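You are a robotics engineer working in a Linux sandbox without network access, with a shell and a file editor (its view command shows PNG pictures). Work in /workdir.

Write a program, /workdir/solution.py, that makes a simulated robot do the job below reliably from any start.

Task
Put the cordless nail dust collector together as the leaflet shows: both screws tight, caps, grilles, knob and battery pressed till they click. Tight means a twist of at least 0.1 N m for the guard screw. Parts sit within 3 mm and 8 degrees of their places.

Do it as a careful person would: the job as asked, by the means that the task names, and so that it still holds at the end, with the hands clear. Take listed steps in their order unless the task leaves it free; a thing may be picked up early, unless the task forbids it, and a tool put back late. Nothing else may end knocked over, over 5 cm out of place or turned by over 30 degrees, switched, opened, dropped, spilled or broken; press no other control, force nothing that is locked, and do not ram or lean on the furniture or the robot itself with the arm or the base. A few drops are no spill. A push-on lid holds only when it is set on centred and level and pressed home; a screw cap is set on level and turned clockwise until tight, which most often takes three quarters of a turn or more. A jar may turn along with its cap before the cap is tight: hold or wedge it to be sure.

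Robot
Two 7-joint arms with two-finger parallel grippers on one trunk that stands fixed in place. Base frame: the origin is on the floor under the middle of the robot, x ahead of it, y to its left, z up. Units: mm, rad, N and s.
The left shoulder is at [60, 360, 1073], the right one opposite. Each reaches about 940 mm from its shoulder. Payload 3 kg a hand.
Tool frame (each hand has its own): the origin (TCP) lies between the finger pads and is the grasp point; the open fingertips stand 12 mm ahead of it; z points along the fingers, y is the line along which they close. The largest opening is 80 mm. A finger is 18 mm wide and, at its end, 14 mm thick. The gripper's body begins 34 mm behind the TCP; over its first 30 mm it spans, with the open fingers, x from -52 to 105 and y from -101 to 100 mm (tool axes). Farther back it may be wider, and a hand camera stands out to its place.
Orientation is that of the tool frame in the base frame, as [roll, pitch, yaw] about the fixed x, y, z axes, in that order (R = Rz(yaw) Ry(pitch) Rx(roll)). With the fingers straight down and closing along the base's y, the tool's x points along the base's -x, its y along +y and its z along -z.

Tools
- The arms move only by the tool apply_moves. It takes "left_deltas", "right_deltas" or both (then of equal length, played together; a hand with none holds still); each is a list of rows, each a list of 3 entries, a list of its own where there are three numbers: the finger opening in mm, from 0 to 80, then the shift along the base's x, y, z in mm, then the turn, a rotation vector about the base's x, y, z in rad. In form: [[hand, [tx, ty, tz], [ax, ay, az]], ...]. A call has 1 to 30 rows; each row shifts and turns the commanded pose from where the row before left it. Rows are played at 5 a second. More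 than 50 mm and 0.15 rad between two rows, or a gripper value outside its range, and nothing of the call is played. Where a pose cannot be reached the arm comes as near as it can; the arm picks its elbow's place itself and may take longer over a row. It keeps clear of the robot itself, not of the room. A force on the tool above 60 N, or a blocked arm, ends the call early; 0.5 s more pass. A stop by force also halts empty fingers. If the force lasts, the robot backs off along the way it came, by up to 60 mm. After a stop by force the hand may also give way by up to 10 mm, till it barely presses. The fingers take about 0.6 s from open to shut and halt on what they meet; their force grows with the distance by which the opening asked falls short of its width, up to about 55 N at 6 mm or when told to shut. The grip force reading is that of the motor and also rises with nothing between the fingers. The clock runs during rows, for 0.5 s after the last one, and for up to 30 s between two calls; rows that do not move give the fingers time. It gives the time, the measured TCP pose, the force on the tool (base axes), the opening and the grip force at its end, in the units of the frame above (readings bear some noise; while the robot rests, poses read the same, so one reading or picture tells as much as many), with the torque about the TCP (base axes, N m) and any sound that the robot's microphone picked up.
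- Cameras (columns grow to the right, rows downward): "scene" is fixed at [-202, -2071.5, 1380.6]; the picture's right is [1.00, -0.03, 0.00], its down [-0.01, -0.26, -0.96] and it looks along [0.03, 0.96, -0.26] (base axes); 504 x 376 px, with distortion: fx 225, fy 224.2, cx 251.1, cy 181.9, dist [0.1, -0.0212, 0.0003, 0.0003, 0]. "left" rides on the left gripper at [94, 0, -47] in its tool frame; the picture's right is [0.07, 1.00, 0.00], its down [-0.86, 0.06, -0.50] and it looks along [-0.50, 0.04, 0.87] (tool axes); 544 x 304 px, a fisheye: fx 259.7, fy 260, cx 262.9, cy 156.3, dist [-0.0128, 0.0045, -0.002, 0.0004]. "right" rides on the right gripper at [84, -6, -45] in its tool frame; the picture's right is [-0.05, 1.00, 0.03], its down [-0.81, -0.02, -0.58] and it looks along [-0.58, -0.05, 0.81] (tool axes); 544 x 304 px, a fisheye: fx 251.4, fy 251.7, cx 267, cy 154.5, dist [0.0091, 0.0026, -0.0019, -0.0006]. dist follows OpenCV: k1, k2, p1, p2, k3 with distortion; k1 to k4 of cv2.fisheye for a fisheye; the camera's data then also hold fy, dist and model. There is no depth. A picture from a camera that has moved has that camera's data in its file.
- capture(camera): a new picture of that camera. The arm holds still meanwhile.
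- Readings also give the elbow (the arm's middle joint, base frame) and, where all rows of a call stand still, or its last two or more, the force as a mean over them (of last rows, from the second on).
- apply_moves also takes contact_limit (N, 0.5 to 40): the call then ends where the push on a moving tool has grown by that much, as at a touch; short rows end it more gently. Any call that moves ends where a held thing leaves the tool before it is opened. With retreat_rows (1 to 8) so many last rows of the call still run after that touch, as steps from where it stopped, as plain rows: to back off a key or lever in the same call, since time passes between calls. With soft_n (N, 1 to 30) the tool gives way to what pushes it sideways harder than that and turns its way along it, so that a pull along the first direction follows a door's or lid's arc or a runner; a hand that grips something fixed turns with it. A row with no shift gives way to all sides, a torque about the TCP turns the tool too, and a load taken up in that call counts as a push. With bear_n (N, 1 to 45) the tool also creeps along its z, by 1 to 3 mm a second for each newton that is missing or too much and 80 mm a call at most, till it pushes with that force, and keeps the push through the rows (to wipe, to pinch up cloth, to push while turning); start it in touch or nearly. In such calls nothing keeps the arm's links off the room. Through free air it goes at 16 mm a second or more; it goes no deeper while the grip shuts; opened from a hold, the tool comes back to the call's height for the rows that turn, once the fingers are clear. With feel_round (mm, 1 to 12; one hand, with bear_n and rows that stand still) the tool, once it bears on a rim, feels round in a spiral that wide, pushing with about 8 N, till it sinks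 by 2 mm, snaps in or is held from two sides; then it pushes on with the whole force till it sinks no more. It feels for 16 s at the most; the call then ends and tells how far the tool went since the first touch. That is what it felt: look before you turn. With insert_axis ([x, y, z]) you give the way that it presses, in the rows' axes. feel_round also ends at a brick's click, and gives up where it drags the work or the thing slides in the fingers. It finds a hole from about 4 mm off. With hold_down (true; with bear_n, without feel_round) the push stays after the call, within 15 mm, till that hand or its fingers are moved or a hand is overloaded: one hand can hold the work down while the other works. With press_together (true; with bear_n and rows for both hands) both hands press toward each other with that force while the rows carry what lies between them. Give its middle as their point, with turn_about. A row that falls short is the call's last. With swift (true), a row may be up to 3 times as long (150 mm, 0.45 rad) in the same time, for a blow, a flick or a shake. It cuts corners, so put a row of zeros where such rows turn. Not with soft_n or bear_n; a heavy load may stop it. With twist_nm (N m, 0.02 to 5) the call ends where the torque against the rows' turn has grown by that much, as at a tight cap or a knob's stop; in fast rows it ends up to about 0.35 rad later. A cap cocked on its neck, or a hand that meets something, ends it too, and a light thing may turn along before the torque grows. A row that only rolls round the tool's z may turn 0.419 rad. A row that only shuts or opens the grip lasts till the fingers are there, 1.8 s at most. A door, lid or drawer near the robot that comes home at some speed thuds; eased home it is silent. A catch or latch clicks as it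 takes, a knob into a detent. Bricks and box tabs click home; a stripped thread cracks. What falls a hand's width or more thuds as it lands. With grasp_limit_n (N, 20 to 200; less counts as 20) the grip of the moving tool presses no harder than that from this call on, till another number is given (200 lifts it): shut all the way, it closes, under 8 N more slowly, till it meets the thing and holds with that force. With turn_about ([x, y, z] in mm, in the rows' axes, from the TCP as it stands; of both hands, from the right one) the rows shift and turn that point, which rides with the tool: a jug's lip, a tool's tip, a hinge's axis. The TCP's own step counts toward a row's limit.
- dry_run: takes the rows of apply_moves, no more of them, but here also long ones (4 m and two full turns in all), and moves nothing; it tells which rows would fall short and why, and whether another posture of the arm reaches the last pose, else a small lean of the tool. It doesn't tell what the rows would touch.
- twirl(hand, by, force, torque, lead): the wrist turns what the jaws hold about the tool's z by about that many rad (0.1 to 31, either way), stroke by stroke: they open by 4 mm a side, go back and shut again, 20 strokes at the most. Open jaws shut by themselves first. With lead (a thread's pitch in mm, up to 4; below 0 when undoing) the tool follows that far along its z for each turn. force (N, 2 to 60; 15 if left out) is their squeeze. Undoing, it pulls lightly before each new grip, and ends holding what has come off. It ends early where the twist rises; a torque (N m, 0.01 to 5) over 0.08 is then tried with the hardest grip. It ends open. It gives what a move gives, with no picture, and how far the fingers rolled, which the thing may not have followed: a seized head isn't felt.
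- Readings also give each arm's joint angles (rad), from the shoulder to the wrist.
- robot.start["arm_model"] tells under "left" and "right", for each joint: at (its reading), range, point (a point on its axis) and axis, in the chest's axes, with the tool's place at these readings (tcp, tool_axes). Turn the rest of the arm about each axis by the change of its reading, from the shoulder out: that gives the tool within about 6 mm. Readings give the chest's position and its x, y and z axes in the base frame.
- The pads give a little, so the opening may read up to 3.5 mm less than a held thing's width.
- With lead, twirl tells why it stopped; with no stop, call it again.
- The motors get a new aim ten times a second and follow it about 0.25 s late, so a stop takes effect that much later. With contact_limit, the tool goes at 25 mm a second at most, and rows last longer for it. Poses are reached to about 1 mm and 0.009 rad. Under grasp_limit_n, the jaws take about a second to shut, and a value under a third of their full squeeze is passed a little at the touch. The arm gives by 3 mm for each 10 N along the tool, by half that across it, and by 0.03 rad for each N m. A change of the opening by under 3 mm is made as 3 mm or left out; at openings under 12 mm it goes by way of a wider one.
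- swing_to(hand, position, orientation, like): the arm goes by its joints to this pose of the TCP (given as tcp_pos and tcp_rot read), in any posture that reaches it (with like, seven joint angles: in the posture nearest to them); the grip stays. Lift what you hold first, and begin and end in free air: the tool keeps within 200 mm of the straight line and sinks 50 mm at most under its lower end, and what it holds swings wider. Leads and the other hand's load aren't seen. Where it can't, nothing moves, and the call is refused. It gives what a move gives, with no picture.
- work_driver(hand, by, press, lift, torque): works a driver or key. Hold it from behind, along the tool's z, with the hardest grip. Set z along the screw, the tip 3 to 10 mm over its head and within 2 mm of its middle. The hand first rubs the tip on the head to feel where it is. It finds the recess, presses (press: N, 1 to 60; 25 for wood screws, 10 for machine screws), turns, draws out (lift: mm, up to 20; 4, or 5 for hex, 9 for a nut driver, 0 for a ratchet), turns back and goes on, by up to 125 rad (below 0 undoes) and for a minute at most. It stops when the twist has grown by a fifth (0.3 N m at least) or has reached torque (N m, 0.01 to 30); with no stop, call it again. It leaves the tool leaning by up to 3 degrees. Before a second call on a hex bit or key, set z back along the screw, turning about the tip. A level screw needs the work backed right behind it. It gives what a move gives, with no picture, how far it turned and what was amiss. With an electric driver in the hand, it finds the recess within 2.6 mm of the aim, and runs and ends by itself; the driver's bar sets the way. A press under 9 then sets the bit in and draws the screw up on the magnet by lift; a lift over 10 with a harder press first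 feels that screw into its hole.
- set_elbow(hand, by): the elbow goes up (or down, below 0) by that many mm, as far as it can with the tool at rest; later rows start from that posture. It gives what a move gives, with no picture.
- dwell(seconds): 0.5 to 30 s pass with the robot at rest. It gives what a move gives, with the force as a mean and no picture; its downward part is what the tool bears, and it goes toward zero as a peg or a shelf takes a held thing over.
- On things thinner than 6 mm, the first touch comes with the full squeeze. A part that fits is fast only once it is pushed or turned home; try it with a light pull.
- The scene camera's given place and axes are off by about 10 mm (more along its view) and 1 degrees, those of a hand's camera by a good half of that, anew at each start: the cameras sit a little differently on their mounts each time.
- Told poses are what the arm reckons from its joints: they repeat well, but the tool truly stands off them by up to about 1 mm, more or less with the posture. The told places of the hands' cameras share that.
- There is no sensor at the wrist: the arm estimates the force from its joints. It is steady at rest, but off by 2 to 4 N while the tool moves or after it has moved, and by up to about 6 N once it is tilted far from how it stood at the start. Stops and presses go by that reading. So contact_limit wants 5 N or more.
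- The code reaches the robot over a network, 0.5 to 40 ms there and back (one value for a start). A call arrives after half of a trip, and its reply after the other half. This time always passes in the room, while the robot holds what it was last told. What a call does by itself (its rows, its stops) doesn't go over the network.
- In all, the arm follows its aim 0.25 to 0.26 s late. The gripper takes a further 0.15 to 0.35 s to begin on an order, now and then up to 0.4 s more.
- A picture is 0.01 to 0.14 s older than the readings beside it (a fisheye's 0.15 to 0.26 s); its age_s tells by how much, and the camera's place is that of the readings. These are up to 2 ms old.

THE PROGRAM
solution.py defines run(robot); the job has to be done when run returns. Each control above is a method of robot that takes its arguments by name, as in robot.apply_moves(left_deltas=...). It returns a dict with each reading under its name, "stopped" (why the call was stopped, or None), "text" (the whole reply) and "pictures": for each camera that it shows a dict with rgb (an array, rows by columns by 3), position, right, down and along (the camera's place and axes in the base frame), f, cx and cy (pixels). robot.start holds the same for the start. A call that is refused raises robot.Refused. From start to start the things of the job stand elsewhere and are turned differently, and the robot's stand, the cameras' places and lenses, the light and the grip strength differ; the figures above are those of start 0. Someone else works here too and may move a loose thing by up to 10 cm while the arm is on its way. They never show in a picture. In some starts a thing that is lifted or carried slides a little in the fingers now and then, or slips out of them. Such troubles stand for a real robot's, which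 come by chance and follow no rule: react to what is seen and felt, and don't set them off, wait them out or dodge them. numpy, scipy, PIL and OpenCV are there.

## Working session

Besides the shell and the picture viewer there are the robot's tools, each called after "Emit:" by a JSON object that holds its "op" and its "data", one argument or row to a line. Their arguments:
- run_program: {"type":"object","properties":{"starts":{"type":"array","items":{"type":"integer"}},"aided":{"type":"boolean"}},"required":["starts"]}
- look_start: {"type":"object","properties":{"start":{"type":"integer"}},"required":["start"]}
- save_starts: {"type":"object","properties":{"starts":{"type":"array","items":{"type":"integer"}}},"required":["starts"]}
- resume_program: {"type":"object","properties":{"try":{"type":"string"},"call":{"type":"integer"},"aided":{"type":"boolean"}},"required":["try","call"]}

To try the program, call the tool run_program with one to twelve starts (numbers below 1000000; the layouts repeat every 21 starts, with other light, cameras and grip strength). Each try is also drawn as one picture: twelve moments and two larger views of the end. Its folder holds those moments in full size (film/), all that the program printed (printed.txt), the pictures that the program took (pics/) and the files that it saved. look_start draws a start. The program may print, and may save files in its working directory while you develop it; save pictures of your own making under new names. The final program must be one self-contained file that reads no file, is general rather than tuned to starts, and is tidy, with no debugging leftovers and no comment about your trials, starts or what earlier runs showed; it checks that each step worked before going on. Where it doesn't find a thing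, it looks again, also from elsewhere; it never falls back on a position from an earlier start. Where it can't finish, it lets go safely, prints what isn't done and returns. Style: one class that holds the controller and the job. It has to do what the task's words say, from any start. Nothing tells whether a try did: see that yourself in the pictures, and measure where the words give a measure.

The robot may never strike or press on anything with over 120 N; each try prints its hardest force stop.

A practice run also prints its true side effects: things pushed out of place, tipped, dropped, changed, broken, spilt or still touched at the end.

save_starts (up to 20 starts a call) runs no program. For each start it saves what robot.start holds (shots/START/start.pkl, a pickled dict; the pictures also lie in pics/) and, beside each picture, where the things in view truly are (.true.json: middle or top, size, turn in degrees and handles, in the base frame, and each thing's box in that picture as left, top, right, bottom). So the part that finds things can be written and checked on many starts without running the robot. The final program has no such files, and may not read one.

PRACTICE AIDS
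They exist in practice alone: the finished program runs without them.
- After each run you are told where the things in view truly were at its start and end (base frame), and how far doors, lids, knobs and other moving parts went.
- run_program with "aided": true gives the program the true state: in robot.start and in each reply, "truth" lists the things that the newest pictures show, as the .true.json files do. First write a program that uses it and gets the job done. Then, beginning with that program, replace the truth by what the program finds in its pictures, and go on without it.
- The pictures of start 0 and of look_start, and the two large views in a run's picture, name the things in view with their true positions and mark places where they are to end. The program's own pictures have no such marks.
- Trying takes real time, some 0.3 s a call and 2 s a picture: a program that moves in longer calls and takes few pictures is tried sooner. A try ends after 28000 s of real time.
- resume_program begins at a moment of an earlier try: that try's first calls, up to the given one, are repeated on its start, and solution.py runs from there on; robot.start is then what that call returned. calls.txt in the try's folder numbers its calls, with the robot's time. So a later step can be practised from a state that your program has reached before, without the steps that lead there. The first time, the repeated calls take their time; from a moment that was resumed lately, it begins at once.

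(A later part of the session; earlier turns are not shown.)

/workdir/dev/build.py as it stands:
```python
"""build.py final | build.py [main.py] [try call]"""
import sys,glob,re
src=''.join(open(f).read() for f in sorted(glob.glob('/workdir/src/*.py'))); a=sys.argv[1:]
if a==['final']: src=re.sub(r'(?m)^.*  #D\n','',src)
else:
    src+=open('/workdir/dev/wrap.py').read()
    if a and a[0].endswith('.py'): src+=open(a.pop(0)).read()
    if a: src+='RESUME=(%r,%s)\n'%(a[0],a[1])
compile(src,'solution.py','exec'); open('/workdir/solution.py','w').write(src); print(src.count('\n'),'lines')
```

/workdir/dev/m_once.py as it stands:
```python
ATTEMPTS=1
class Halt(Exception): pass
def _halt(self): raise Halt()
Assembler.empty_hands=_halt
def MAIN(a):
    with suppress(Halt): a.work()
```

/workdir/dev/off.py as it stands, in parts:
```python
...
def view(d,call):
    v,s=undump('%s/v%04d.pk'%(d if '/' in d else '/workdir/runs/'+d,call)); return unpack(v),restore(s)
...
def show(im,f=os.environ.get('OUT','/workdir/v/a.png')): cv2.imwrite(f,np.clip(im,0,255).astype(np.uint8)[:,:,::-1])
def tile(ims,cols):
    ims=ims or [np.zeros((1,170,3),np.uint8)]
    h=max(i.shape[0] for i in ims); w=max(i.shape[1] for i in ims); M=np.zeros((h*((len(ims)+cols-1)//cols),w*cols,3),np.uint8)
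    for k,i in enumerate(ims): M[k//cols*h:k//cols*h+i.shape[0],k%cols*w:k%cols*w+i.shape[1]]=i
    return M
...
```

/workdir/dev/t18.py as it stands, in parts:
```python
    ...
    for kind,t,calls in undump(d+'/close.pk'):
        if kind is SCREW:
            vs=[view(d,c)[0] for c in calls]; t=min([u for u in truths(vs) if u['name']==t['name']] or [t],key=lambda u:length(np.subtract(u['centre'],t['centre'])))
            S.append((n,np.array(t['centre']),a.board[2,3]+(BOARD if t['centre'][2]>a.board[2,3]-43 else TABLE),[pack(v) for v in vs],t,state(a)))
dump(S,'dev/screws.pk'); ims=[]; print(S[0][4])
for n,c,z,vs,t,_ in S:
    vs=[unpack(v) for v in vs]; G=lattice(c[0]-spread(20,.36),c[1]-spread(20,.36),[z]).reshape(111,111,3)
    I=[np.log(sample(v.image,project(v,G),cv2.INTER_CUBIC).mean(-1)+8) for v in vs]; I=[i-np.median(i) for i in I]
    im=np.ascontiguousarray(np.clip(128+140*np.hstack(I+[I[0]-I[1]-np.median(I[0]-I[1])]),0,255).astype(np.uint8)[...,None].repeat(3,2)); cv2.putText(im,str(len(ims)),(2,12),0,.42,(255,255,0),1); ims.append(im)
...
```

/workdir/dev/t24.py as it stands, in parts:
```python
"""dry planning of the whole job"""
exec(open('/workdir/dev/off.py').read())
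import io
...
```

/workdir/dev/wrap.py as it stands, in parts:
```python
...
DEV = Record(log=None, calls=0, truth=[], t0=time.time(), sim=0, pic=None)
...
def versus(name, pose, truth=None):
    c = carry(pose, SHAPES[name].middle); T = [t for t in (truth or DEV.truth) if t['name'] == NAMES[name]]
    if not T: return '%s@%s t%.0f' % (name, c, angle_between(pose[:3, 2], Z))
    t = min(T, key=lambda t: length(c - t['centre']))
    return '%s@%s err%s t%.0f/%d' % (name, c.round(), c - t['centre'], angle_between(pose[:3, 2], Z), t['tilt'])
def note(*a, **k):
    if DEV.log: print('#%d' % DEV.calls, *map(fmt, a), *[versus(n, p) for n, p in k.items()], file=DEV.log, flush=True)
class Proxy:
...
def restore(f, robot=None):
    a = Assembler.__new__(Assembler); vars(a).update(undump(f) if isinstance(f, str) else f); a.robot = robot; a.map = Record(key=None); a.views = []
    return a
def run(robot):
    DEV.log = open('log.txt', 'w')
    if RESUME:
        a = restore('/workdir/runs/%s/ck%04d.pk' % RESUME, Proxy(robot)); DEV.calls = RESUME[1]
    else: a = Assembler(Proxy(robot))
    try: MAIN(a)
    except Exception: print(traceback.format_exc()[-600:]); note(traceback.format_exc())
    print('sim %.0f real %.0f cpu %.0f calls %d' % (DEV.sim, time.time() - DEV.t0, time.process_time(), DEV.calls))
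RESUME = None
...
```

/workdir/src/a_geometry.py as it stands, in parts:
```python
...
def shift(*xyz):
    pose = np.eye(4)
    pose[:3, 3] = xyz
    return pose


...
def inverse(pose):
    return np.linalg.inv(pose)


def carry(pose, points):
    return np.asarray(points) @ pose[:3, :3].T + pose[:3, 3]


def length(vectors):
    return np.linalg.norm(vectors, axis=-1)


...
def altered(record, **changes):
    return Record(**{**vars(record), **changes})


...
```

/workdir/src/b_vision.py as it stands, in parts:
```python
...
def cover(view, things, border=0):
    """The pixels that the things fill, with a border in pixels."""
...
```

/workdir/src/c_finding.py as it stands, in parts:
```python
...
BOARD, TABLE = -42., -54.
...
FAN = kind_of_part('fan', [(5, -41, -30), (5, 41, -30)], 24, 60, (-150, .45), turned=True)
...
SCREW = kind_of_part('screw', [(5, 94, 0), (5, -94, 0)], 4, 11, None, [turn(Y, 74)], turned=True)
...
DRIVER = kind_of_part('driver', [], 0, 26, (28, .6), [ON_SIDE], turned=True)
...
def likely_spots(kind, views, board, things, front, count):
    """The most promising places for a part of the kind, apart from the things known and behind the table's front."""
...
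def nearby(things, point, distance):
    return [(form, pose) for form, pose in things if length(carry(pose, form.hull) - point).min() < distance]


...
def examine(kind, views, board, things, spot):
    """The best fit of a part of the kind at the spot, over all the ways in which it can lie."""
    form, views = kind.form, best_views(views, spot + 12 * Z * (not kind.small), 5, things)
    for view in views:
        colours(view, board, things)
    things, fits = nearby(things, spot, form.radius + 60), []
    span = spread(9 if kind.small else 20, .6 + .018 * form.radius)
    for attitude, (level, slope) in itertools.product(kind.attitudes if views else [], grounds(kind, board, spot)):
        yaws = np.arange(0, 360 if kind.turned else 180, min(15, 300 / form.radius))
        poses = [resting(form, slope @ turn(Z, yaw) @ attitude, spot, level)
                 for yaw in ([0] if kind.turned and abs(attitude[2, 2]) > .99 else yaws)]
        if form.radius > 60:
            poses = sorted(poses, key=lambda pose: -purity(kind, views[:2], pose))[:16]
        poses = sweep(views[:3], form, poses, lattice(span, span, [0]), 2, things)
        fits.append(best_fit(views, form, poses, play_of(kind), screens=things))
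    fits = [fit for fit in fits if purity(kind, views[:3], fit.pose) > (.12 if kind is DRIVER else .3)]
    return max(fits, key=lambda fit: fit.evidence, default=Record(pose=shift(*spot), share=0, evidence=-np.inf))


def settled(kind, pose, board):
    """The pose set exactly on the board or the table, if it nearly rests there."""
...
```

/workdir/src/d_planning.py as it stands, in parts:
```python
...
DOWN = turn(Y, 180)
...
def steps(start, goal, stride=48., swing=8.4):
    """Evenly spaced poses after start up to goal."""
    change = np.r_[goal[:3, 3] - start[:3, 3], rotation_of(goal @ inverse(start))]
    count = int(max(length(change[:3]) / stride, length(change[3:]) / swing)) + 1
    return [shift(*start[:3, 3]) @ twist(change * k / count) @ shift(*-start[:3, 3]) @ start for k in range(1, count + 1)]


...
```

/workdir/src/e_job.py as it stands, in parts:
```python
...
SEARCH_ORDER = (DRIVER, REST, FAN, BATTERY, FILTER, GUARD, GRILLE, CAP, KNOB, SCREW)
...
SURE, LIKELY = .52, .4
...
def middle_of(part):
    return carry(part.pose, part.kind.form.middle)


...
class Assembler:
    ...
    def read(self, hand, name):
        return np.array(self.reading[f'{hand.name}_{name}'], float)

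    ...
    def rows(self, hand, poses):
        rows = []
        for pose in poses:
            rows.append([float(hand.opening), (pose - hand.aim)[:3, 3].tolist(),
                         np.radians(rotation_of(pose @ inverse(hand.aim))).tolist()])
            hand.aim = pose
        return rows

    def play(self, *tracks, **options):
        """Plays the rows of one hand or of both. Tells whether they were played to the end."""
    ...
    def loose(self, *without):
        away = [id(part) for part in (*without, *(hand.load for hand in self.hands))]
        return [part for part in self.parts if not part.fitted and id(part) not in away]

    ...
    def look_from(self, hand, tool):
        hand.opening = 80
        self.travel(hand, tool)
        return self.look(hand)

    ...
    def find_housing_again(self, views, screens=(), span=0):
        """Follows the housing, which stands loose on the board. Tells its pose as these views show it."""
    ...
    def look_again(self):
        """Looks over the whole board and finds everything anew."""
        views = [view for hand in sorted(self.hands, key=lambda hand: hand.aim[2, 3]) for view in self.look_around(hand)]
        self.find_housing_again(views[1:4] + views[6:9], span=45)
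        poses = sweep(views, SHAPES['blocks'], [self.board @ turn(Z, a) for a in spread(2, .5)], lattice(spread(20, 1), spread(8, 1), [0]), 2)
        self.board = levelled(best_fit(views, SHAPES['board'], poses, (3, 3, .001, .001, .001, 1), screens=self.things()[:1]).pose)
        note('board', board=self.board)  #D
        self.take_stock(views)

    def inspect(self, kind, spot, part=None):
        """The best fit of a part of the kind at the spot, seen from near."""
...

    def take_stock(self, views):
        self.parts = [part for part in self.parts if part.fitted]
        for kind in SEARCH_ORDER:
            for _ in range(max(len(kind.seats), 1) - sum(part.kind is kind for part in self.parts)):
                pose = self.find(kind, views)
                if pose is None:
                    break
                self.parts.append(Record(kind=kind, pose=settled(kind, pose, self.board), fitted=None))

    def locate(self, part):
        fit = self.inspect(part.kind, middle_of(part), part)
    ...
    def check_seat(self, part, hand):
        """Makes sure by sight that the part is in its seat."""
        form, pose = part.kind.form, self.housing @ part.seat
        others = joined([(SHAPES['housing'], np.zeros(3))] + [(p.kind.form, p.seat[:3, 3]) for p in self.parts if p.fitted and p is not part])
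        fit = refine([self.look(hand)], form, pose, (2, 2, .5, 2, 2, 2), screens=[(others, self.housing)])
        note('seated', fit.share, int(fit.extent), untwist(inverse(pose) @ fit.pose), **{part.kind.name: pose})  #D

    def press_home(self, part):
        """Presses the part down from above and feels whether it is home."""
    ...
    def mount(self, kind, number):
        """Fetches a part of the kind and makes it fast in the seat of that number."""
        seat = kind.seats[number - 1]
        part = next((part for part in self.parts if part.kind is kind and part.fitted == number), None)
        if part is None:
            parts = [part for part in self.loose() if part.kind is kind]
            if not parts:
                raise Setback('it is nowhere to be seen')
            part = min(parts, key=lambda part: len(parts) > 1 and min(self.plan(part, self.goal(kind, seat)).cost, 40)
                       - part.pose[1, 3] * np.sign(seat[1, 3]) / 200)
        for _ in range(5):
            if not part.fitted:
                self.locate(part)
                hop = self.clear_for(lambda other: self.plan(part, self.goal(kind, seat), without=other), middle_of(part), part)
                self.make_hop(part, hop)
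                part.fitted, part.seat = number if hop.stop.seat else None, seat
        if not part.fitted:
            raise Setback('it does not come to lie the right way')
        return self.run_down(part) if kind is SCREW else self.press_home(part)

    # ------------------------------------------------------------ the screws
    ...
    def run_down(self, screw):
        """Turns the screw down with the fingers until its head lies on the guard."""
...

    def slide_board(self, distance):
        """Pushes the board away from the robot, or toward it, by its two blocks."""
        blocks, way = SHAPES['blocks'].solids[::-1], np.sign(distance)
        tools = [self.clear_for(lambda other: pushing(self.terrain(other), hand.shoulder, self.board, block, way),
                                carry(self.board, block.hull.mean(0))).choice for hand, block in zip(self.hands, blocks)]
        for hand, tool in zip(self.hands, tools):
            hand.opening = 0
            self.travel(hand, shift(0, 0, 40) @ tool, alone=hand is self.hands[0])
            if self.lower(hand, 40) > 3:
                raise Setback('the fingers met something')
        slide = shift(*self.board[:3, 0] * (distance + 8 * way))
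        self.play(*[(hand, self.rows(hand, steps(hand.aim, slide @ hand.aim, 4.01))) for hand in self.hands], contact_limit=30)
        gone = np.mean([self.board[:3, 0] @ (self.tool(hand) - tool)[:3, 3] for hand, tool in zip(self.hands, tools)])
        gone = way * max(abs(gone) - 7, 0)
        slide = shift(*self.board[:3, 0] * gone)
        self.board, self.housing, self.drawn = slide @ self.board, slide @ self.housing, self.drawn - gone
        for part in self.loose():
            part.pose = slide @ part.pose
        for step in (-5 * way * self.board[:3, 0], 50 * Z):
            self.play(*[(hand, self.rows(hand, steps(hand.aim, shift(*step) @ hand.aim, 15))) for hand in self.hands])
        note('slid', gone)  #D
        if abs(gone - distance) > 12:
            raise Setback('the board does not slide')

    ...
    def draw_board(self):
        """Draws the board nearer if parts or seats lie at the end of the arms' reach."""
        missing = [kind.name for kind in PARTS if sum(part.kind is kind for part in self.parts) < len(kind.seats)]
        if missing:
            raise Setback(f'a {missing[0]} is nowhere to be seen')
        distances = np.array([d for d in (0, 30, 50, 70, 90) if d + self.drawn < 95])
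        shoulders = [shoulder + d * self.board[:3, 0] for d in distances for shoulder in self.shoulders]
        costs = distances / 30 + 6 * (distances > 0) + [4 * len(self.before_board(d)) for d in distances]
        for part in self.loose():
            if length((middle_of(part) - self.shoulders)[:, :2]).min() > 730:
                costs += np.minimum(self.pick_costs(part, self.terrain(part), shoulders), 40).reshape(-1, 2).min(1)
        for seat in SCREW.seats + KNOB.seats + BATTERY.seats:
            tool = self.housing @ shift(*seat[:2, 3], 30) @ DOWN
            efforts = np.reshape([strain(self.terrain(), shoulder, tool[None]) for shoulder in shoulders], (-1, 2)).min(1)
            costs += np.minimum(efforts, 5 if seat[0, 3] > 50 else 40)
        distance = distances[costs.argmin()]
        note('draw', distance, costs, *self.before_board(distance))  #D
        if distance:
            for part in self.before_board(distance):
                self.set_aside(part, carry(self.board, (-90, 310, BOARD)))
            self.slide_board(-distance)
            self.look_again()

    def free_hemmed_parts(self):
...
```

Emit:
{"op": "run_program", "data": {
  "starts": [4,18],
  "aided": true
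}}

```text
start 4: the program ran to its end; ended at 256 s after 103 calls; force stops 0; side effects: dx board hangs over the edge; the hand isn't clear of dx fan1; picture: runs/031_start4/film.png
truly, at the start (base frame, mm): fan guard middle [859.0, 193.0, 751.0], turned -69.0 degrees; fan wheel middle [659.0, 290.0, 748.0], turned 146.0 degrees; filter cartridge middle [841.0, -332.0, 749.0], turned 27.0 degrees; fan wheel middle [577.0, 27.0, 748.0], turned -9.0 degrees; filter cartridge middle [821.0, -425.0, 749.0], turned 81.0 degrees; wrist rest middle [583.0, 198.0, 756.0], turned 80.0 degrees; hub cap middle [575.0, -86.0, 744.0], turned -113.0 degrees; guard screw middle [676.0, -453.0, 744.0], turned -76.0 degrees; filter grille middle [839.0, -522.0, 745.0], turned 163.0 degrees; hub cap middle [728.0, 240.0, 744.0], turned 120.0 degrees; guard screw middle [674.0, -416.0, 744.0], turned -62.0 degrees; filter grille middle [647.0, -557.0, 745.0], turned 18.0 degrees; speed knob middle [882.0, -39.0, 747.0], turned 137.0 degrees; battery pack middle [726.0, -435.0, 749.0], turned -102.0 degrees; dust collector housing middle [733.0, -132.0, 766.0], turned -92.0 degrees; dust collector board middle [728.0, -132.0, 741.0], turned -92.0 degrees
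truly, at the end (base frame, mm): fan guard middle [775.0, 195.0, 751.0], turned -69.0 degrees; fan wheel middle [575.0, 292.0, 748.0], turned 146.0 degrees; filter cartridge middle [758.0, -328.0, 749.0], turned 28.0 degrees; fan wheel middle [651.0, -170.0, 760.0], turned 41.0 degrees; filter cartridge middle [739.0, -421.0, 749.0], turned 82.0 degrees; wrist rest middle [498.0, 201.0, 756.0], turned 80.0 degrees; hub cap middle [490.0, -84.0, 744.0], turned -112.0 degrees; guard screw middle [594.0, -451.0, 744.0], turned -34.0 degrees; filter grille middle [758.0, -519.0, 745.0], turned 164.0 degrees; hub cap middle [644.0, 243.0, 744.0], turned 120.0 degrees; guard screw middle [590.0, -415.0, 744.0], turned -102.0 degrees; filter grille middle [566.0, -555.0, 745.0], turned 18.0 degrees; speed knob middle [798.0, -37.0, 747.0], turned 137.0 degrees; battery pack middle [643.0, -433.0, 749.0], turned -102.0 degrees; dust collector housing middle [648.0, -130.0, 766.0], turned -92.0 degrees; dust collector board middle [643.0, -129.0, 741.0], turned -92.0 degrees
Stopped because no hand can get at it. Not done: fit fan 1, fit fan 2, fit cap 1, fit cap 2, fit guard 1, fit screw 1, fit screw 2, tighten the screws, fit filter 1, fit filter 2, fit grille 1, fit grille 2, fit battery 1, fit knob 1, fit rest 1
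sim 256 real 420 cpu 75 calls 103

start 18: the program ran to its end; ended at 267 s after 102 calls; force stops 0; side effects: the hand isn't clear of dx fan1; picture: runs/031_start18/film.png
truly, at the start (base frame, mm): fan guard middle [839.0, 240.0, 739.0], turned 74.0 degrees; fan wheel middle [715.0, 333.0, 736.0], turned 141.0 degrees; filter cartridge middle [792.0, -238.0, 737.0], turned 113.0 degrees; fan wheel middle [564.0, 14.0, 736.0], turned 104.0 degrees; filter cartridge middle [787.0, -325.0, 737.0], turned 88.0 degrees; wrist rest middle [632.0, 262.0, 746.0], turned 86.0 degrees; hub cap middle [593.0, -107.0, 732.0], turned 128.0 degrees; filter grille middle [810.0, -431.0, 733.0], turned -13.0 degrees; hub cap middle [584.0, 313.0, 732.0], turned 154.0 degrees; filter grille middle [647.0, -455.0, 733.0], turned 10.0 degrees; speed knob middle [650.0, -343.0, 735.0], turned 99.0 degrees; battery pack middle [721.0, -377.0, 737.0], turned -76.0 degrees; cross screwdriver middle [579.0, -336.0, 743.0], turned -94.0 degrees; dust collector housing middle [720.0, -55.0, 754.0], turned -94.0 degrees; dust collector board middle [715.0, -55.0, 729.0], turned -94.0 degrees
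truly, at the end (base frame, mm): fan guard middle [780.0, 244.0, 739.0], turned 73.0 degrees; fan wheel middle [656.0, 337.0, 736.0], turned 140.0 degrees; filter cartridge middle [730.0, -234.0, 737.0], turned 112.0 degrees; fan wheel middle [659.0, -91.0, 748.0], turned 71.0 degrees; filter cartridge middle [725.0, -321.0, 737.0], turned 88.0 degrees; wrist rest middle [572.0, 266.0, 746.0], turned 85.0 degrees; hub cap middle [531.0, -102.0, 732.0], turned 128.0 degrees; filter grille middle [748.0, -427.0, 733.0], turned -13.0 degrees; hub cap middle [526.0, 318.0, 732.0], turned 154.0 degrees; filter grille middle [585.0, -451.0, 733.0], turned 10.0 degrees; battery pack middle [658.0, -372.0, 737.0], turned -76.0 degrees; dust collector housing middle [658.0, -51.0, 754.0], turned -94.0 degrees; dust collector board middle [652.0, -50.0, 729.0], turned -95.0 degrees; cross screwdriver middle [516.0, -330.0, 743.0], turned -94.0 degrees; dust collector leaflet middle [1032.0, 18.0, 848.0], turned -101.0 degrees; practice hand stand middle [744.0, -57.0, 407.0], turned -94.0 degrees
Stopped because no hand can get at it. Not done: fit fan 1, fit fan 2, fit cap 1, fit cap 2, fit guard 1, fit screw 1, fit screw 2, tighten the screws, fit filter 1, fit filter 2, fit grille 1, fit grille 2, fit battery 1, fit knob 1, fit rest 1
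sim 267 real 430 cpu 71 calls 102
```

```bash
cd /workdir && cut -c1-220 runs/031_start4/log.txt | awk '/^#/ || $1>=38' | grep -v "^  [5-8][0-9] "
```

```text
#3 overview 0.86 [ 730.4 -137.4  785.3]
#15 calibrated right housing@[ 733.6 -133.   765.6] t0
#18 felt right housing@[ 733.5 -133.1  766.2] t0
#31 calibrated left housing@[ 734. -132.  767.] err[ 1.2 -0.2  0.9] t0/0
#34 felt left housing@[ 734. -132.  767.] err[ 1.2 -0.2  0.8] t0/0
#34 leaflet [187.5 -62.6 -47.4]
#34 find driver 0.62 0.27 driver@[ 603. -416.  755.] err[-0.3  1.9 -0.3] t88/0
#34 find rest 0.94 0.45 rest@[583. 197. 754.] err[-0.  -0.9 -1.8] t2/0
#34 find fan 0.75 0.69 fan@[577.  25. 748.] err[ 0.3 -1.6  0.4] t1/0
#34 find fan 0.69 fan@[659. 288. 747.] err[-0.3 -1.6 -1. ] t2/0
#34 find battery 0.84 battery@[ 726. -436.  750.] err[ 0.1 -1.1  0.8] t89/90
#34 find filter 0.81 0.78 filter@[ 821. -425.  750.] err[ 0.3 -0.3  1. ] t0/0
#34 find filter 0.78 0.25 filter@[ 841. -332.  750.] err[ 0.3 -0.3  0.9] t0/0
#34 find guard 0.73 0 guard@[859. 192. 751.] err[ 0.  -1.2  0.1] t0/0
#34 find grille 0.83 0.85 grille@[ 647. -558.  746.] err[ 0.3 -1.   0.7] t1/0
#34 find grille 0.85 0.21 grille@[ 839. -523.  746.] err[ 0.  -1.1  0.8] t1/0
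#34 find cap 0.87 0.83 cap@[576. -88. 744.] err[ 0.9 -1.6  0.1] t0/0
#34 find cap 0.83 cap@[728. 239. 743.] err[-0.2 -1.  -0.8] t0/0
#34 find knob 0.81 0.34 0.28 0.26 0.18 knob@[882. -40. 747.] err[ 0.4 -1.3  0.2] t0/0
  38 r n6 t109/209 [ 722.  -458.9  817.9] F [0. 0. 1.] M0.09 w79.9/0 
#39 inspect 0.63 screw@[ 678. -454.  744.] err[ 0.6 -0.7 -0.3] t74/74
  40 r n7 t113/214 [ 698.8 -366.5  812.4] F [1. 2. 0.] M0.01 w79.9/0 
  42 r n6 t114/216 [ 718.2 -423.   817.6] F [1. 1. 1.] M-0.13 w79.9/0 
#43 inspect 0.69 screw@[ 673. -417.  744.] err[ 0.2 -0.3 -0.3] t74/74
#43 ===== draw the board nearer
#43 draw 90 [52.7 49.2 48.3 12.2 11.4]
  44 r n13 t119/222 [ 499.5 -470.2 1079.6] F [ 1.  1. -0.] M-0.04 w79.9/0 
  45 l n15 t123/225 [666.3 180.4 795. ] F [-1.  0. -2.] M-0.24 w0.0/30 
  46 l n9 t125/227 [665.8 180.2 755.2] F [ 0. -1. -1.] M-0.05 w0.0/31 conta=8 
  47 r n14 t129/230 [ 710.6 -337.4  794.2] F [ 0. -0.  1.] M0.12 w0.0/36 
  48 r n9 t131/232 [ 711.2 -337.7  755.3] F [2. 1. 2.] M-0.01 w0.0/36 conta=8 
  49 l n25 t137/270 [571.2 183.8 757.4] F [ 5. -1.  3.] M-0.26 w0.0/31 conta=30 
#51 slid -87.63
#73 housing 45 0.84 [ 2.1 -0.  -0.1 -0.1  0.   0.1]
#73 board board@[ 643.1 -130.3  741.7] t0
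#73 find driver 0.17 0.16 driver@[ 504. -385.  755.] err[-15.8  30.7  -0. ] t91/0
#78 inspect 0.54 driver@[ 519. -412.  755.] err[-0.5  4.1  0.1] t90/0
#78 find rest 0.91 0.49 rest@[498. 201. 754.] err[-0.5 -0.4 -1.7] t6/0
#78 find fan 0.73 0.64 fan@[493.  28. 748.] err[ 0.7 -0.9  0.2] t1/0
#78 find fan 0.64 fan@[575. 291. 748.] err[ 0.3 -0.6 -0. ] t1/0
#78 find battery 0.85 battery@[ 643. -433.  750.] err[ 0.4 -0.3  0.6] t89/90
#78 find filter 0.76 0.87 filter@[ 758. -329.  750.] err[ 0.  -0.8  0.7] t0/0
#78 find filter 0.87 0.40 filter@[ 739. -422.  750.] err[-0.3 -1.   0.7] t0/0
#78 find guard 0.70 0 guard@[776. 194. 751.] err[ 0.7 -0.6  0.1] t0/0
#78 find grille 0.83 0.87 grille@[ 566. -556.  745.] err[ 0.3 -0.7  0.5] t1/0
#78 find grille 0.87 0.20 grille@[ 758. -519.  745.] err[ 0.2 -0.4  0.4] t0/0
#78 find cap 0.88 0.76 cap@[491. -85. 744.] err[ 0.8 -1.1 -0.2] t0/0
#78 find cap 0.76 cap@[644. 242. 743.] err[-0.1 -1.3 -0.5] t0/0
#78 find knob 0.78 0.24 0.22 0.25 0.27 knob@[798. -37. 747.] err[-0.3 -0.2  0. ] t0/0
#82 inspect 0.66 screw@[ 594. -451.  744.] err[ 0.1 -0.4 -0.3] t74/74
#86 inspect 0.67 screw@[ 591. -415.  744.] err[ 0.6 -0.3 -0.3] t74/74
#86 ===== make room
#86 hemmed? filter 0.00 0.03
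#86 hemmed? knob 1.78 1.78
#86 ===== fit fan 1
#86 plan fan 0.02 right 1 direct <[493.  28. 761.] [ 0. -0.] 71> <[ 652. -171.  773.] [-0. -0.] 128>
#86 plan fan 0.79 left 3 direct <[575. 292. 763.] [-10.   1.] -94> <[ 651. -171.  775.] [-7. -7.] -42>
#90 inspect 0.71 fan@[492.  29. 749.] err[ 0.2 -0.3  0.7] t0/0
#90 plan fan 0.02 right 1 direct <[492.  29. 761.] [-0.  0.] 78> <[ 652. -171.  773.] [-0. -0.] 128>
  91 r n8 t240/392 [492.2  29.  793.2] F [1. 1. 2.] M-0.21 w26.1/0 
#92 pick fan right <[492.  29. 761.] [-0.  0.] 78> 0.69 94 [ 0.1 -0.1 -0.2] fan@[492.  29. 749.] err[ 0.2 -0.3  0.7] t0/0
  93 r n7 t242/395 [491.6  28.9 760.8] F [1. 0. 2.] M0.09 w26.1/0 conta=8 
  94 r n2 t243/397 [491.9  28.9 761. ] F [ 1. -0.  1.] M0.05 w17.8/46 grasp=200 
  95 r n3 t244/399 [492.5  28.7 785.1] F [ 1.  0. -1.] M-0.02 w17.8/46 
  96 r n13 t247/404 [ 651.3 -170.9  827.1] F [0. 2. 0.] M-0.03 w17.8/47 
#97 held 0.71 79 [-0.2 -0.2  0.1] [0.4 0.1 0.1] fan@[ 651. -171.  815.] err[0.5 0.3 0.7] t1/1
#97 housing 0 0.87 [-0.4  0.7 -0.5 -0.   0.  -0. ]
  98 r n4 t249/407 [ 651.1 -171.1  802.2] F [0. 0. 2.] M-0.12 w17.8/46 
#99 held 0.69 158 [ 0.  0. -0.] [ 0.1 -0.1  0.1] fan@[ 651. -171.  790.] err[ 0.2 -0.1 -0.1] t0/0
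#99 housing 0 0.86 [ 0.1 -0.  -0.4 -0.   0.   0. ]
  100 r n2 t250/409 [ 650.9 -170.5  799.4] F [0. 1. 1.] M-0.05 w17.8/46 
  101 r n15 t254/414 [ 651.7 -170.4  773. ] F [1. 1. 6.] M0.10 w17.8/46 conta=7 
#101 lowered 0.32 of 24.00
  102 r n2 t255/418 [ 650.8 -170.5  771.6] F [0. 1. 4.] M0.11 w25.7/0 
  103 r n3 t256/420 [ 651.  -170.3  795. ] F [ 0.  1. -0.] M-0.10 w25.7/0 
#103 SETBACK no hand can get at it
#103 ===== end
```

```bash
cd /workdir && cut -c1-220 runs/031_start18/log.txt | grep -v find | awk '/^#/ || $1>=88'
```

```text
#3 overview 0.86 [718.2 -62.1 764.1]
#15 calibrated right housing@[720. -54. 755.] err[-0.2  0.9  0.8] t0/0
#18 felt right housing@[720. -54. 755.] err[-0.2  0.9  0.6] t0/0
#31 calibrated left housing@[720. -54. 754.] err[ 0.4  1.  -0.5] t0/0
#34 felt left housing@[720. -54. 754.] err[0.4 1.1 0.3] t0/0
#34 leaflet [214.  109.4 -52.3]
#39 inspect 0.57 screw@[ 726. -435.  732.] err[0.7 0.8 0.1] t74/74
#43 inspect 0.72 screw@[ 876. -338.  720.] err[0.2 1.8 0.1] t74/74
#43 ===== draw the board nearer
#43 draw 70 [11.4 12.3 11.1  9.9 10.1]
#51 slid -64.48
#73 housing 45 0.85 [ 2.3 -0.2 -0.2  0.   0.  -0.4]
#73 board board@[652. -50. 730.] err[0.3 0.4 1.1] t0/0
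#77 inspect 0.58 screw@[ 663. -431.  732.] err[ 0.2 -0.2  0.1] t74/74
#81 inspect 0.82 screw@[ 512. -406.  732.] err[-151.    24.6    0.1] t74/74
#81 ===== make room
#81 hemmed? filter 0.02 0.02
#81 ===== fit fan 1
#81 plan fan 0.00 right 1 direct <[503.  20. 750.] [ 0. -0.] 78> <[660. -91. 762.] [-0.  0.] 46>
#81 plan fan 0.04 left 0 direct <[656. 338. 750.] [ 0. -0.] -47> <[660. -91. 762.] [-0. -0.] -44>
#86 inspect 0.68 fan@[503.  20. 737.] err[-0.3  0.1  0.5] t1/0
#86 plan fan 0.00 right 0 direct <[503.  20. 750.] [0. 0.] 78> <[660. -91. 762.] [ 0. -0.] 46>
  88 l n2 t241/387 [ 500.2  470.3 1079.8] F [-0.  0.  1.] M0.15 w79.9/0 
  89 l swing_to n0 t246/391 [ 499.4  469.9 1080.5] F [1. 0. 2.] M0.10 w79.9/0 
  90 r n18 t250/395 [502.8  19.7 781.5] F [0. 1. 1.] M-0.05 w25.7/0 
#91 pick fan right <[503.  20. 750.] [0. 0.] 78> 0.69 97 [ 0.  -0.1  0. ] fan@[503.  20. 737.] err[-0.3  0.1  1.1] t0/0
  92 r n7 t252/398 [502.9  19.9 749.8] F [ 1. -0.  1.] M-0.15 w25.7/0 conta=8 
  93 r n2 t254/401 [503.   20.  749.9] F [ 1. -0.  1.] M-0.15 w17.0/38 grasp=200 
  94 r n3 t255/404 [502.6  19.9 773.5] F [ 4.  0. -1.] M-0.27 w17.0/38 
  95 r n10 t258/409 [659.8 -91.2 815.7] F [2. 1. 0.] M-0.04 w17.0/38 
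#96 held 0.65 74 [-0.   0.1 -0.1] [-0.4  0.2 -0.1] fan@[660. -91. 803.] err[-0.2  0.9  1. ] t0/0
#96 housing 0 0.87 [-0.1  0.6  0.1  0.   0.   0. ]
  97 r n4 t259/412 [660.  -90.9 792.5] F [3. 0. 0.] M-0.14 w17.0/38 
#98 held 0.69 150 [ 0.1  0.  -0.1] [-0.1  0.  -0.1] fan@[660. -91. 780.] err[-0.1  1.1  0.9] t0/0
#98 housing 0 0.79 [-0.  -0.2 -0.   0.  -0.  -0. ]
  99 r n2 t260/414 [659.  -90.9 788.6] F [3. 1. 1.] M-0.13 w17.0/38 
  100 r n15 t264/425 [659.1 -90.6 761.7] F [ 1. -0.  5.] M-0.02 w17.0/38 conta=7 
#100 lowered 0.05 of 24.00
  101 r n2 t265/428 [659.  -90.6 761.7] F [2. 1. 1.] M-0.02 w25.1/0 
  102 r n3 t267/429 [659.7 -91.2 784.3] F [ 3.  1. -0.] M-0.21 w25.1/0 
#102 SETBACK no hand can get at it
#102 ===== end
```

```bash
cd /workdir && grep -E "find (driver|knob)|inspect" runs/031_start18/log.txt | cut -c1-150; ls runs/031_start18/*.pk | tr '\n' ' ' | sed 's/runs.031_start18.//g'; cat > dev/t25.py <<'E'
exec(open('/workdir/dev/off.py').read())
d=sys.argv[1]; ims=[]
for c in sys.argv[2:]:
    v,a=view(d,int(c)); im=(255*(v.image/255)**.75).astype(np.uint8)[::-1,::-1].copy(); cv2.putText(im,c,(2,14),0,.5,(255,255,0),1); ims.append(im)
show(tile(ims,min(3,len(ims))))
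E
sed -n '/^  5[2-9] /p;/^  6[0-9] /p;/^  7[0-3] /p' runs/031_start18/log.txt | cut -c1-150
```

```text
#34 find driver 0.57 0.26 driver@[ 578. -332.  743.] err[-0.6  3.6  0.5] t89/0
#34 find knob 0.84 0.35 0.31 0.25 0.19 0.18 knob@[ 651. -342.  735.] err[0.6 0.9 0.1] t0/0
#39 inspect 0.57 screw@[ 726. -435.  732.] err[0.7 0.8 0.1] t74/74
#43 inspect 0.72 screw@[ 876. -338.  720.] err[0.2 1.8 0.1] t74/74
#73 find driver 0.57 0.12 driver@[ 515. -327.  745.] err[-1.1  2.7  1.9] t90/0
#73 find knob 0.83 0.21 0.18 knob@[ 589. -338.  735.] err[ 0.5  0.2 -0.1] t0/0
#77 inspect 0.58 screw@[ 663. -431.  732.] err[ 0.2 -0.2  0.1] t74/74
#81 inspect 0.82 screw@[ 512. -406.  732.] err[-151.    24.6    0.1] t74/74
#86 inspect 0.68 fan@[503.  20. 737.] err[-0.3  0.1  0.5] t1/0
ck0043.pk ck0081.pk ck0102.pk v0003.pk v0005.pk v0007.pk v0009.pk v0011.pk v0013.pk v0015.pk v0021.pk v0023.pk v0025.pk v0027.pk v0029.pk v0031.pk v0037.pk v0039.pk v0041.pk v0043.pk v0054.pk v0056.pk v0058.pk v0060.pk v0062.pk v0065.pk v0067.pk v0069.pk v0071.pk v0073.pk v0075.pk v0077.pk v0079.pk v0081.pk v0084.pk v0086.pk v0091.pk v0096.pk v0098.pk   52 r n14 t148/278 [ 500.2 -470.3 1081.1] F [ 1.  2. -3.] M-0.02 w0.0/30 
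  53 l n8 t151/280 [585.6 316.3 925.3] F [-1. -0.  0.] M0.00 w79.9/0 
  55 l n10 t154/283 [568.5  67.9 904.2] F [-2.  0.  0.] M0.18 w79.9/0 
  57 l n18 t158/287 [659.1   4.  900. ] F [-0.  0.  1.] M0.10 w79.9/0 
  59 l n16 t162/290 [744.6  53.8 900.2] F [-1. -0.  0.] M0.11 w79.9/0 
  61 l n10 t164/293 [748.4 304.8 915. ] F [ 0. -0.  0.] M0.05 w79.9/0 
  63 l n29 t171/298 [ 501.   469.6 1080.6] F [0. 1. 0.] M0.05 w79.9/0 
  64 r n9 t174/301 [ 534.5 -401.7  925.4] F [ 3.  0. -0.] M-0.12 w79.7/0 
  66 r n10 t176/303 [ 552.3 -151.7  905.5] F [ 2.  0. -1.] M-0.07 w79.7/0 
  68 r n18 t181/307 [ 651.8 -101.6  900.2] F [-1.  0. -2.] M-0.08 w79.7/0 
  70 r n16 t184/311 [ 728.1 -164.2  900.3] F [ 2.  1. -1.] M-0.23 w79.7/0 
  72 r n10 t187/313 [ 697.  -412.7  915.1] F [2. 1. 1.] M-0.40 w79.7/0 
```

```bash
cd /workdir && python3 dev/t25.py 031_start18 65 71 73 79 81 43
```

```text
(no output)
```

View /workdir/v/a.png

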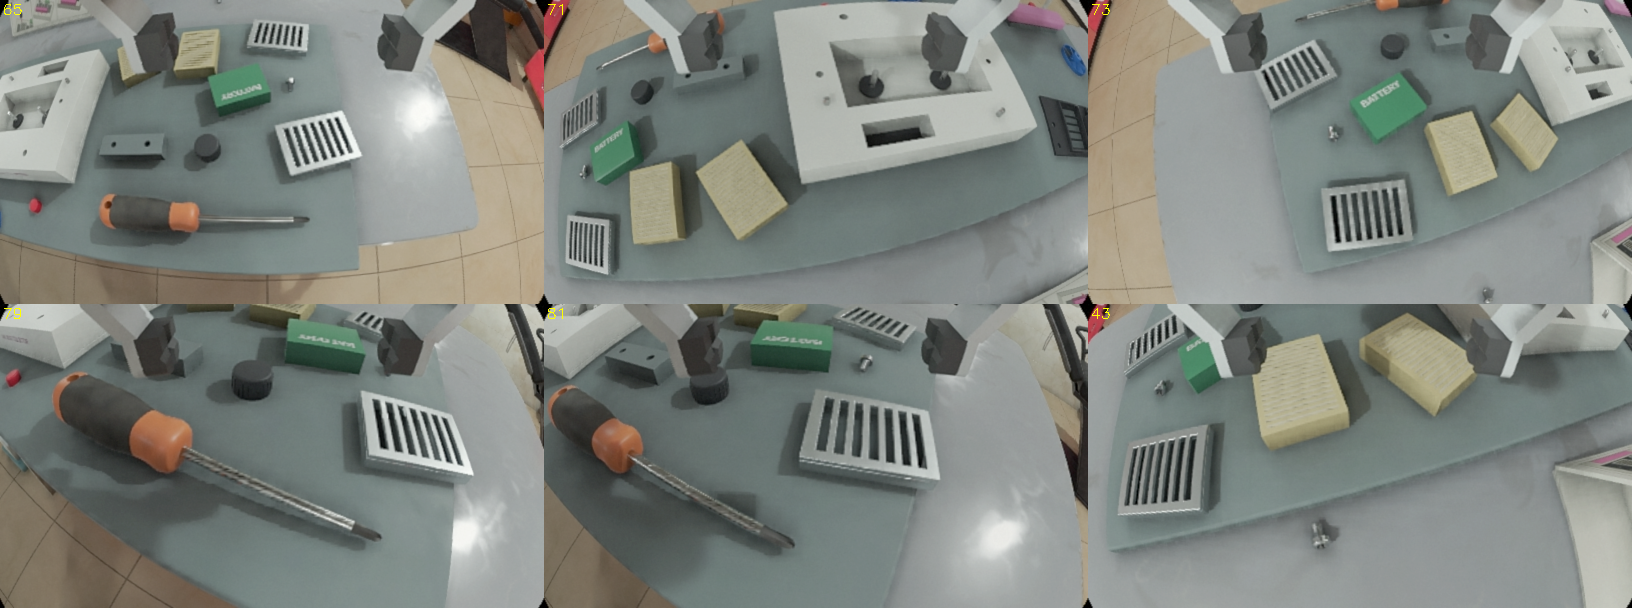

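```bash
cd /workdir && cat > dev/ed.py <<'E'
def sub(f,*pairs):
    p='/workdir/src/'+{'a':'a_geometry','b':'b_vision','c':'c_finding','d':'d_planning','e':'e_job','f':'f_run'}[f]+'.py'; s=open(p).read()
    for a,b in zip(pairs[::2],pairs[1::2]):
        assert s.count(a)==1,(s.count(a),a[:80]); s=s.replace(a,b)
    open(p,'w').write(s)
def method(f,name,new):
    """replace a whole def (function or method)"""
    import re
    p='/workdir/src/'+{'a':'a_geometry','b':'b_vision','c':'c_finding','d':'d_planning','e':'e_job','f':'f_run'}[f]+'.py'; s=open(p).read()
    m=re.search(r'(?m)^( *)def %s\(.*\n((\1 +.*\n)|\n(?=\n*\1 +\S))*'%name,s); assert m,name
    open(p,'w').write(s[:m.start()]+new.lstrip('\n')+s[m.end():] if new else s[:m.start()]+s[m.end():].lstrip('\n'))
E
python3 - <<'E'
exec(open('/workdir/dev/ed.py').read())
sub('c','''    things, fits = nearby(things, spot, form.radius + 60), []
''','''    things, fits = nearby(things, spot, form.radius + 60), []
    if form.shiny:
        metal = [thing for thing in things if thing[0] is DRIVER.form]
        views = [altered(v, glint=v.glint * (cover(v, metal, 11) + cover(v, things, 2) == 0)) for v in views]
''')
method('e','find','''
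    def find(self, kind, views, former):
        """The pose of a part of the kind that is not yet known, or None. former: where such parts lay before."""
        things, front = self.things(), min(self.drawn - 215, -172)
        spots = [spot for spot in former if all(length(spot - middle_of(part)) > 10 for part in self.loose())]
        spots += likely_spots(kind, views, self.board, things, front, 6 if kind.small else 2)
        if not kind.form.shiny:
            fits = sorted(((examine(kind, views, self.board, things, spot), spot) for spot in spots), key=lambda f: -f[0].evidence)
            note('find', kind, *[f.share for f, _ in fits], *[versus(kind.name, f.pose, sum((v.truth for v in views), [])) for f, _ in fits[:1]])  #D
            if fits and fits[0][0].share > SURE:
                return fits[0][0].pose
            spots = [spot for _, spot in fits[:3]]
        best = Record(pose=None, share=LIKELY)
        for spot in spots:
            if best.share < SURE:
                with suppress(Setback):
                    best = max(best, self.inspect(kind, spot), key=lambda fit: fit.share)
        return best.pose
''')
method('e','take_stock','''
    def take_stock(self, views):
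        former, self.parts = self.loose(), [part for part in self.parts if part.fitted]
        for kind in SEARCH_ORDER:
            for _ in range(max(len(kind.seats), 1) - sum(part.kind is kind for part in self.parts)):
                pose = self.find(kind, views, [middle_of(part) for part in former if part.kind is kind])
                if pose is None:
                    break
                self.parts.append(Record(kind=kind, pose=settled(kind, pose, self.board), fitted=None))
''')
sub('e','''        slide = shift(*self.board[:3, 0] * gone)
        self.board, self.housing, self.drawn = slide @ self.board, slide @ self.housing, self.drawn - gone
        for part in self.loose():
            part.pose = slide @ part.pose
        for step in (-5 * way * self.board[:3, 0], 50 * Z):
            self.play(*[(hand, self.rows(hand, steps(hand.aim, shift(*step) @ hand.aim, 15))) for hand in self.hands])
''','''        self.drawn -= gone
        self.housing = self.follow_board(shift(*self.board[:3, 0] * gone)) @ self.housing
        for step in (-5 * way * self.board[:3, 0], 50 * Z):
            self.play(*[(hand, self.rows(hand, steps(hand.aim, shift(*step) @ hand.aim, 15))) for hand in self.hands])
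        reckoned = self.housing
        self.find_housing_again([self.look_from(self.hands[1], self.housing @ shift(-100, y, 160) @ DOWN) for y in (-70, 20)], span=12)
        self.follow_board(self.housing @ inverse(reckoned))
''','''    def slide_board(self, distance):
''','''    def rides(self, part):
        """Whether the part lies on the board rather than on the table."""
        return carry(part.pose, part.kind.form.hull)[:, 2].min() > self.board[2, 3] + BOARD - 5

    def follow_board(self, motion):
        for part in filter(self.rides, self.loose()):
            part.pose = motion @ part.pose
        self.board = motion @ self.board
        return motion

    def slide_board(self, distance):
''','''            self.slide_board(-distance)
            self.look_again()
''','''            self.slide_board(-distance)
''','''        for part in self.loose():
            if length((middle_of(part) - self.shoulders)''','''        for part in filter(self.rides, self.loose()):
            if length((middle_of(part) - self.shoulders)''',
'''        return self.run_down(part) if kind is SCREW else self.press_home(part)
''','''        if kind is SCREW:
            self.run_down(part)
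        elif kind is FAN:
            self.check_seat(part, self.hands[hop.arm])
        else:
            self.press_home(part)
''')
E
python3 dev/build.py dev/m_once.py 031_start4 86
```

```text
1774 lines
```

```bash
cd /workdir && python3 - <<'E'
s=open('dev/wrap.py').read()
s=s.replace('''    if RESUME:
        a = restore('/workdir/runs/%s/ck%04d.pk' % RESUME, Proxy(robot)); DEV.calls = RESUME[1]
''','''    if RESUME and robot.start.get('time_s', 9) > 1:
        C = [(restore('/workdir/runs/%s/ck%04d.pk' % r, Proxy(robot)), r) for r in RESUME]
        a, r = min(C, key=lambda c: sum(length(np.subtract(c[0].reading[k], robot.start[k])) for k in ('left_tcp_pos', 'right_tcp_pos') if k in robot.start)); DEV.calls = r[1]; note('resumed', r)
''')
open('dev/wrap.py','w').write(s)
s=open('dev/build.py').read()
s=s.replace("""src+='RESUME=(%r,%s)\\n'%(a[0],a[1])""","""src+='RESUME=%r\\n'%[(t,int(c)) for t,c in zip(a[::2],a[1::2])]""")
open('dev/build.py','w').write(s)
E
python3 dev/build.py dev/m_once.py 031_start4 86; tail -2 solution.py
```

```text
1775 lines
    with suppress(Halt): a.work()
RESUME=[('031_start4', 86)]
```

Emit:
{"op": "run_program", "data": {
  "starts": [4,18],
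  "aided": true
}}

```text
start 4: the program ran to its end; ended at 461 s after 239 calls; force stops 0; side effects: dx board hangs over the edge; the hand isn't clear of dx guard; picture: runs/032_start4/film.png
truly, at the start (base frame, mm): fan guard middle [859.0, 193.0, 751.0], turned -69.0 degrees; fan wheel middle [659.0, 290.0, 748.0], turned 146.0 degrees; filter cartridge middle [841.0, -332.0, 749.0], turned 27.0 degrees; fan wheel middle [577.0, 27.0, 748.0], turned -9.0 degrees; filter cartridge middle [821.0, -425.0, 749.0], turned 81.0 degrees; wrist rest middle [583.0, 198.0, 756.0], turned 80.0 degrees; hub cap middle [575.0, -86.0, 744.0], turned -113.0 degrees; guard screw middle [676.0, -453.0, 744.0], turned -76.0 degrees; filter grille middle [839.0, -522.0, 745.0], turned 163.0 degrees; hub cap middle [728.0, 240.0, 744.0], turned 120.0 degrees; guard screw middle [674.0, -416.0, 744.0], turned -62.0 degrees; filter grille middle [647.0, -557.0, 745.0], turned 18.0 degrees; speed knob middle [882.0, -39.0, 747.0], turned 137.0 degrees; battery pack middle [726.0, -435.0, 749.0], turned -102.0 degrees; dust collector housing middle [733.0, -132.0, 766.0], turned -92.0 degrees; dust collector board middle [728.0, -132.0, 741.0], turned -92.0 degrees
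truly, at the end (base frame, mm): fan guard middle [655.0, -131.0, 793.0], turned -92.0 degrees; fan wheel middle [656.0, -90.0, 760.0], turned 134.0 degrees; filter cartridge middle [760.0, -329.0, 749.0], turned 28.0 degrees; fan wheel middle [653.0, -172.0, 760.0], turned 45.0 degrees; filter cartridge middle [740.0, -422.0, 749.0], turned 82.0 degrees; wrist rest middle [500.0, 201.0, 756.0], turned 80.0 degrees; hub cap middle [653.0, -172.0, 775.0], turned 137.0 degrees; guard screw middle [595.0, -451.0, 744.0], turned -34.0 degrees; filter grille middle [759.0, -519.0, 745.0], turned 164.0 degrees; hub cap middle [656.0, -90.0, 775.0], turned 131.0 degrees; guard screw middle [658.0, -37.0, 782.0], turned 66.0 degrees; filter grille middle [568.0, -556.0, 745.0], turned 18.0 degrees; speed knob middle [799.0, -37.0, 747.0], turned 137.0 degrees; battery pack middle [645.0, -433.0, 749.0], turned -102.0 degrees; dust collector housing middle [650.0, -131.0, 766.0], turned -92.0 degrees; dust collector board middle [644.0, -130.0, 741.0], turned -92.0 degrees
Stopped because no hand can get at it. Not done: fit screw 1, fit screw 2, tighten the screws, fit filter 1, fit filter 2, fit grille 1, fit grille 2, fit battery 1, fit knob 1, fit rest 1
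sim 461 real 874 cpu 66 calls 239

start 18: the program ran to its end; ended at 531 s after 257 calls; force stops 0; side effects: the hand isn't clear of dx guard; picture: runs/032_start18/film.png
truly, at the start (base frame, mm): fan guard middle [839.0, 240.0, 739.0], turned 74.0 degrees; fan wheel middle [715.0, 333.0, 736.0], turned 141.0 degrees; filter cartridge middle [792.0, -238.0, 737.0], turned 113.0 degrees; fan wheel middle [564.0, 14.0, 736.0], turned 104.0 degrees; filter cartridge middle [787.0, -325.0, 737.0], turned 88.0 degrees; wrist rest middle [632.0, 262.0, 746.0], turned 86.0 degrees; hub cap middle [593.0, -107.0, 732.0], turned 128.0 degrees; filter grille middle [810.0, -431.0, 733.0], turned -13.0 degrees; hub cap middle [584.0, 313.0, 732.0], turned 154.0 degrees; filter grille middle [647.0, -455.0, 733.0], turned 10.0 degrees; speed knob middle [650.0, -343.0, 735.0], turned 99.0 degrees; battery pack middle [721.0, -377.0, 737.0], turned -76.0 degrees; cross screwdriver middle [579.0, -336.0, 743.0], turned -94.0 degrees; dust collector housing middle [720.0, -55.0, 754.0], turned -94.0 degrees; dust collector board middle [715.0, -55.0, 729.0], turned -94.0 degrees
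truly, at the end (base frame, mm): fan guard middle [724.0, -55.0, 781.0], turned 86.0 degrees; fan wheel middle [727.0, -14.0, 748.0], turned 108.0 degrees; filter cartridge middle [792.0, -238.0, 737.0], turned 113.0 degrees; fan wheel middle [722.0, -96.0, 748.0], turned 53.0 degrees; filter cartridge middle [810.0, -346.0, 737.0], turned 88.0 degrees; wrist rest middle [632.0, 262.0, 746.0], turned 86.0 degrees; hub cap middle [722.0, -96.0, 763.0], turned 61.0 degrees; guard screw middle [731.0, 39.0, 770.0], turned 68.0 degrees; filter grille middle [810.0, -431.0, 733.0], turned -13.0 degrees; hub cap middle [727.0, -14.0, 763.0], turned 56.0 degrees; guard screw middle [876.0, -340.0, 720.0], turned 42.0 degrees; filter grille middle [647.0, -455.0, 733.0], turned 10.0 degrees; speed knob middle [650.0, -343.0, 735.0], turned 99.0 degrees; battery pack middle [721.0, -377.0, 737.0], turned -76.0 degrees; dust collector housing middle [719.0, -55.0, 754.0], turned -94.0 degrees; dust collector board middle [715.0, -55.0, 729.0], turned -94.0 degrees
Stopped because no hand can get at it. Not done: fit screw 1, fit screw 2, tighten the screws, fit filter 1, fit filter 2, fit grille 1, fit grille 2, fit battery 1, fit knob 1, fit rest 1
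sim 531 real 955 cpu 73 calls 257
```

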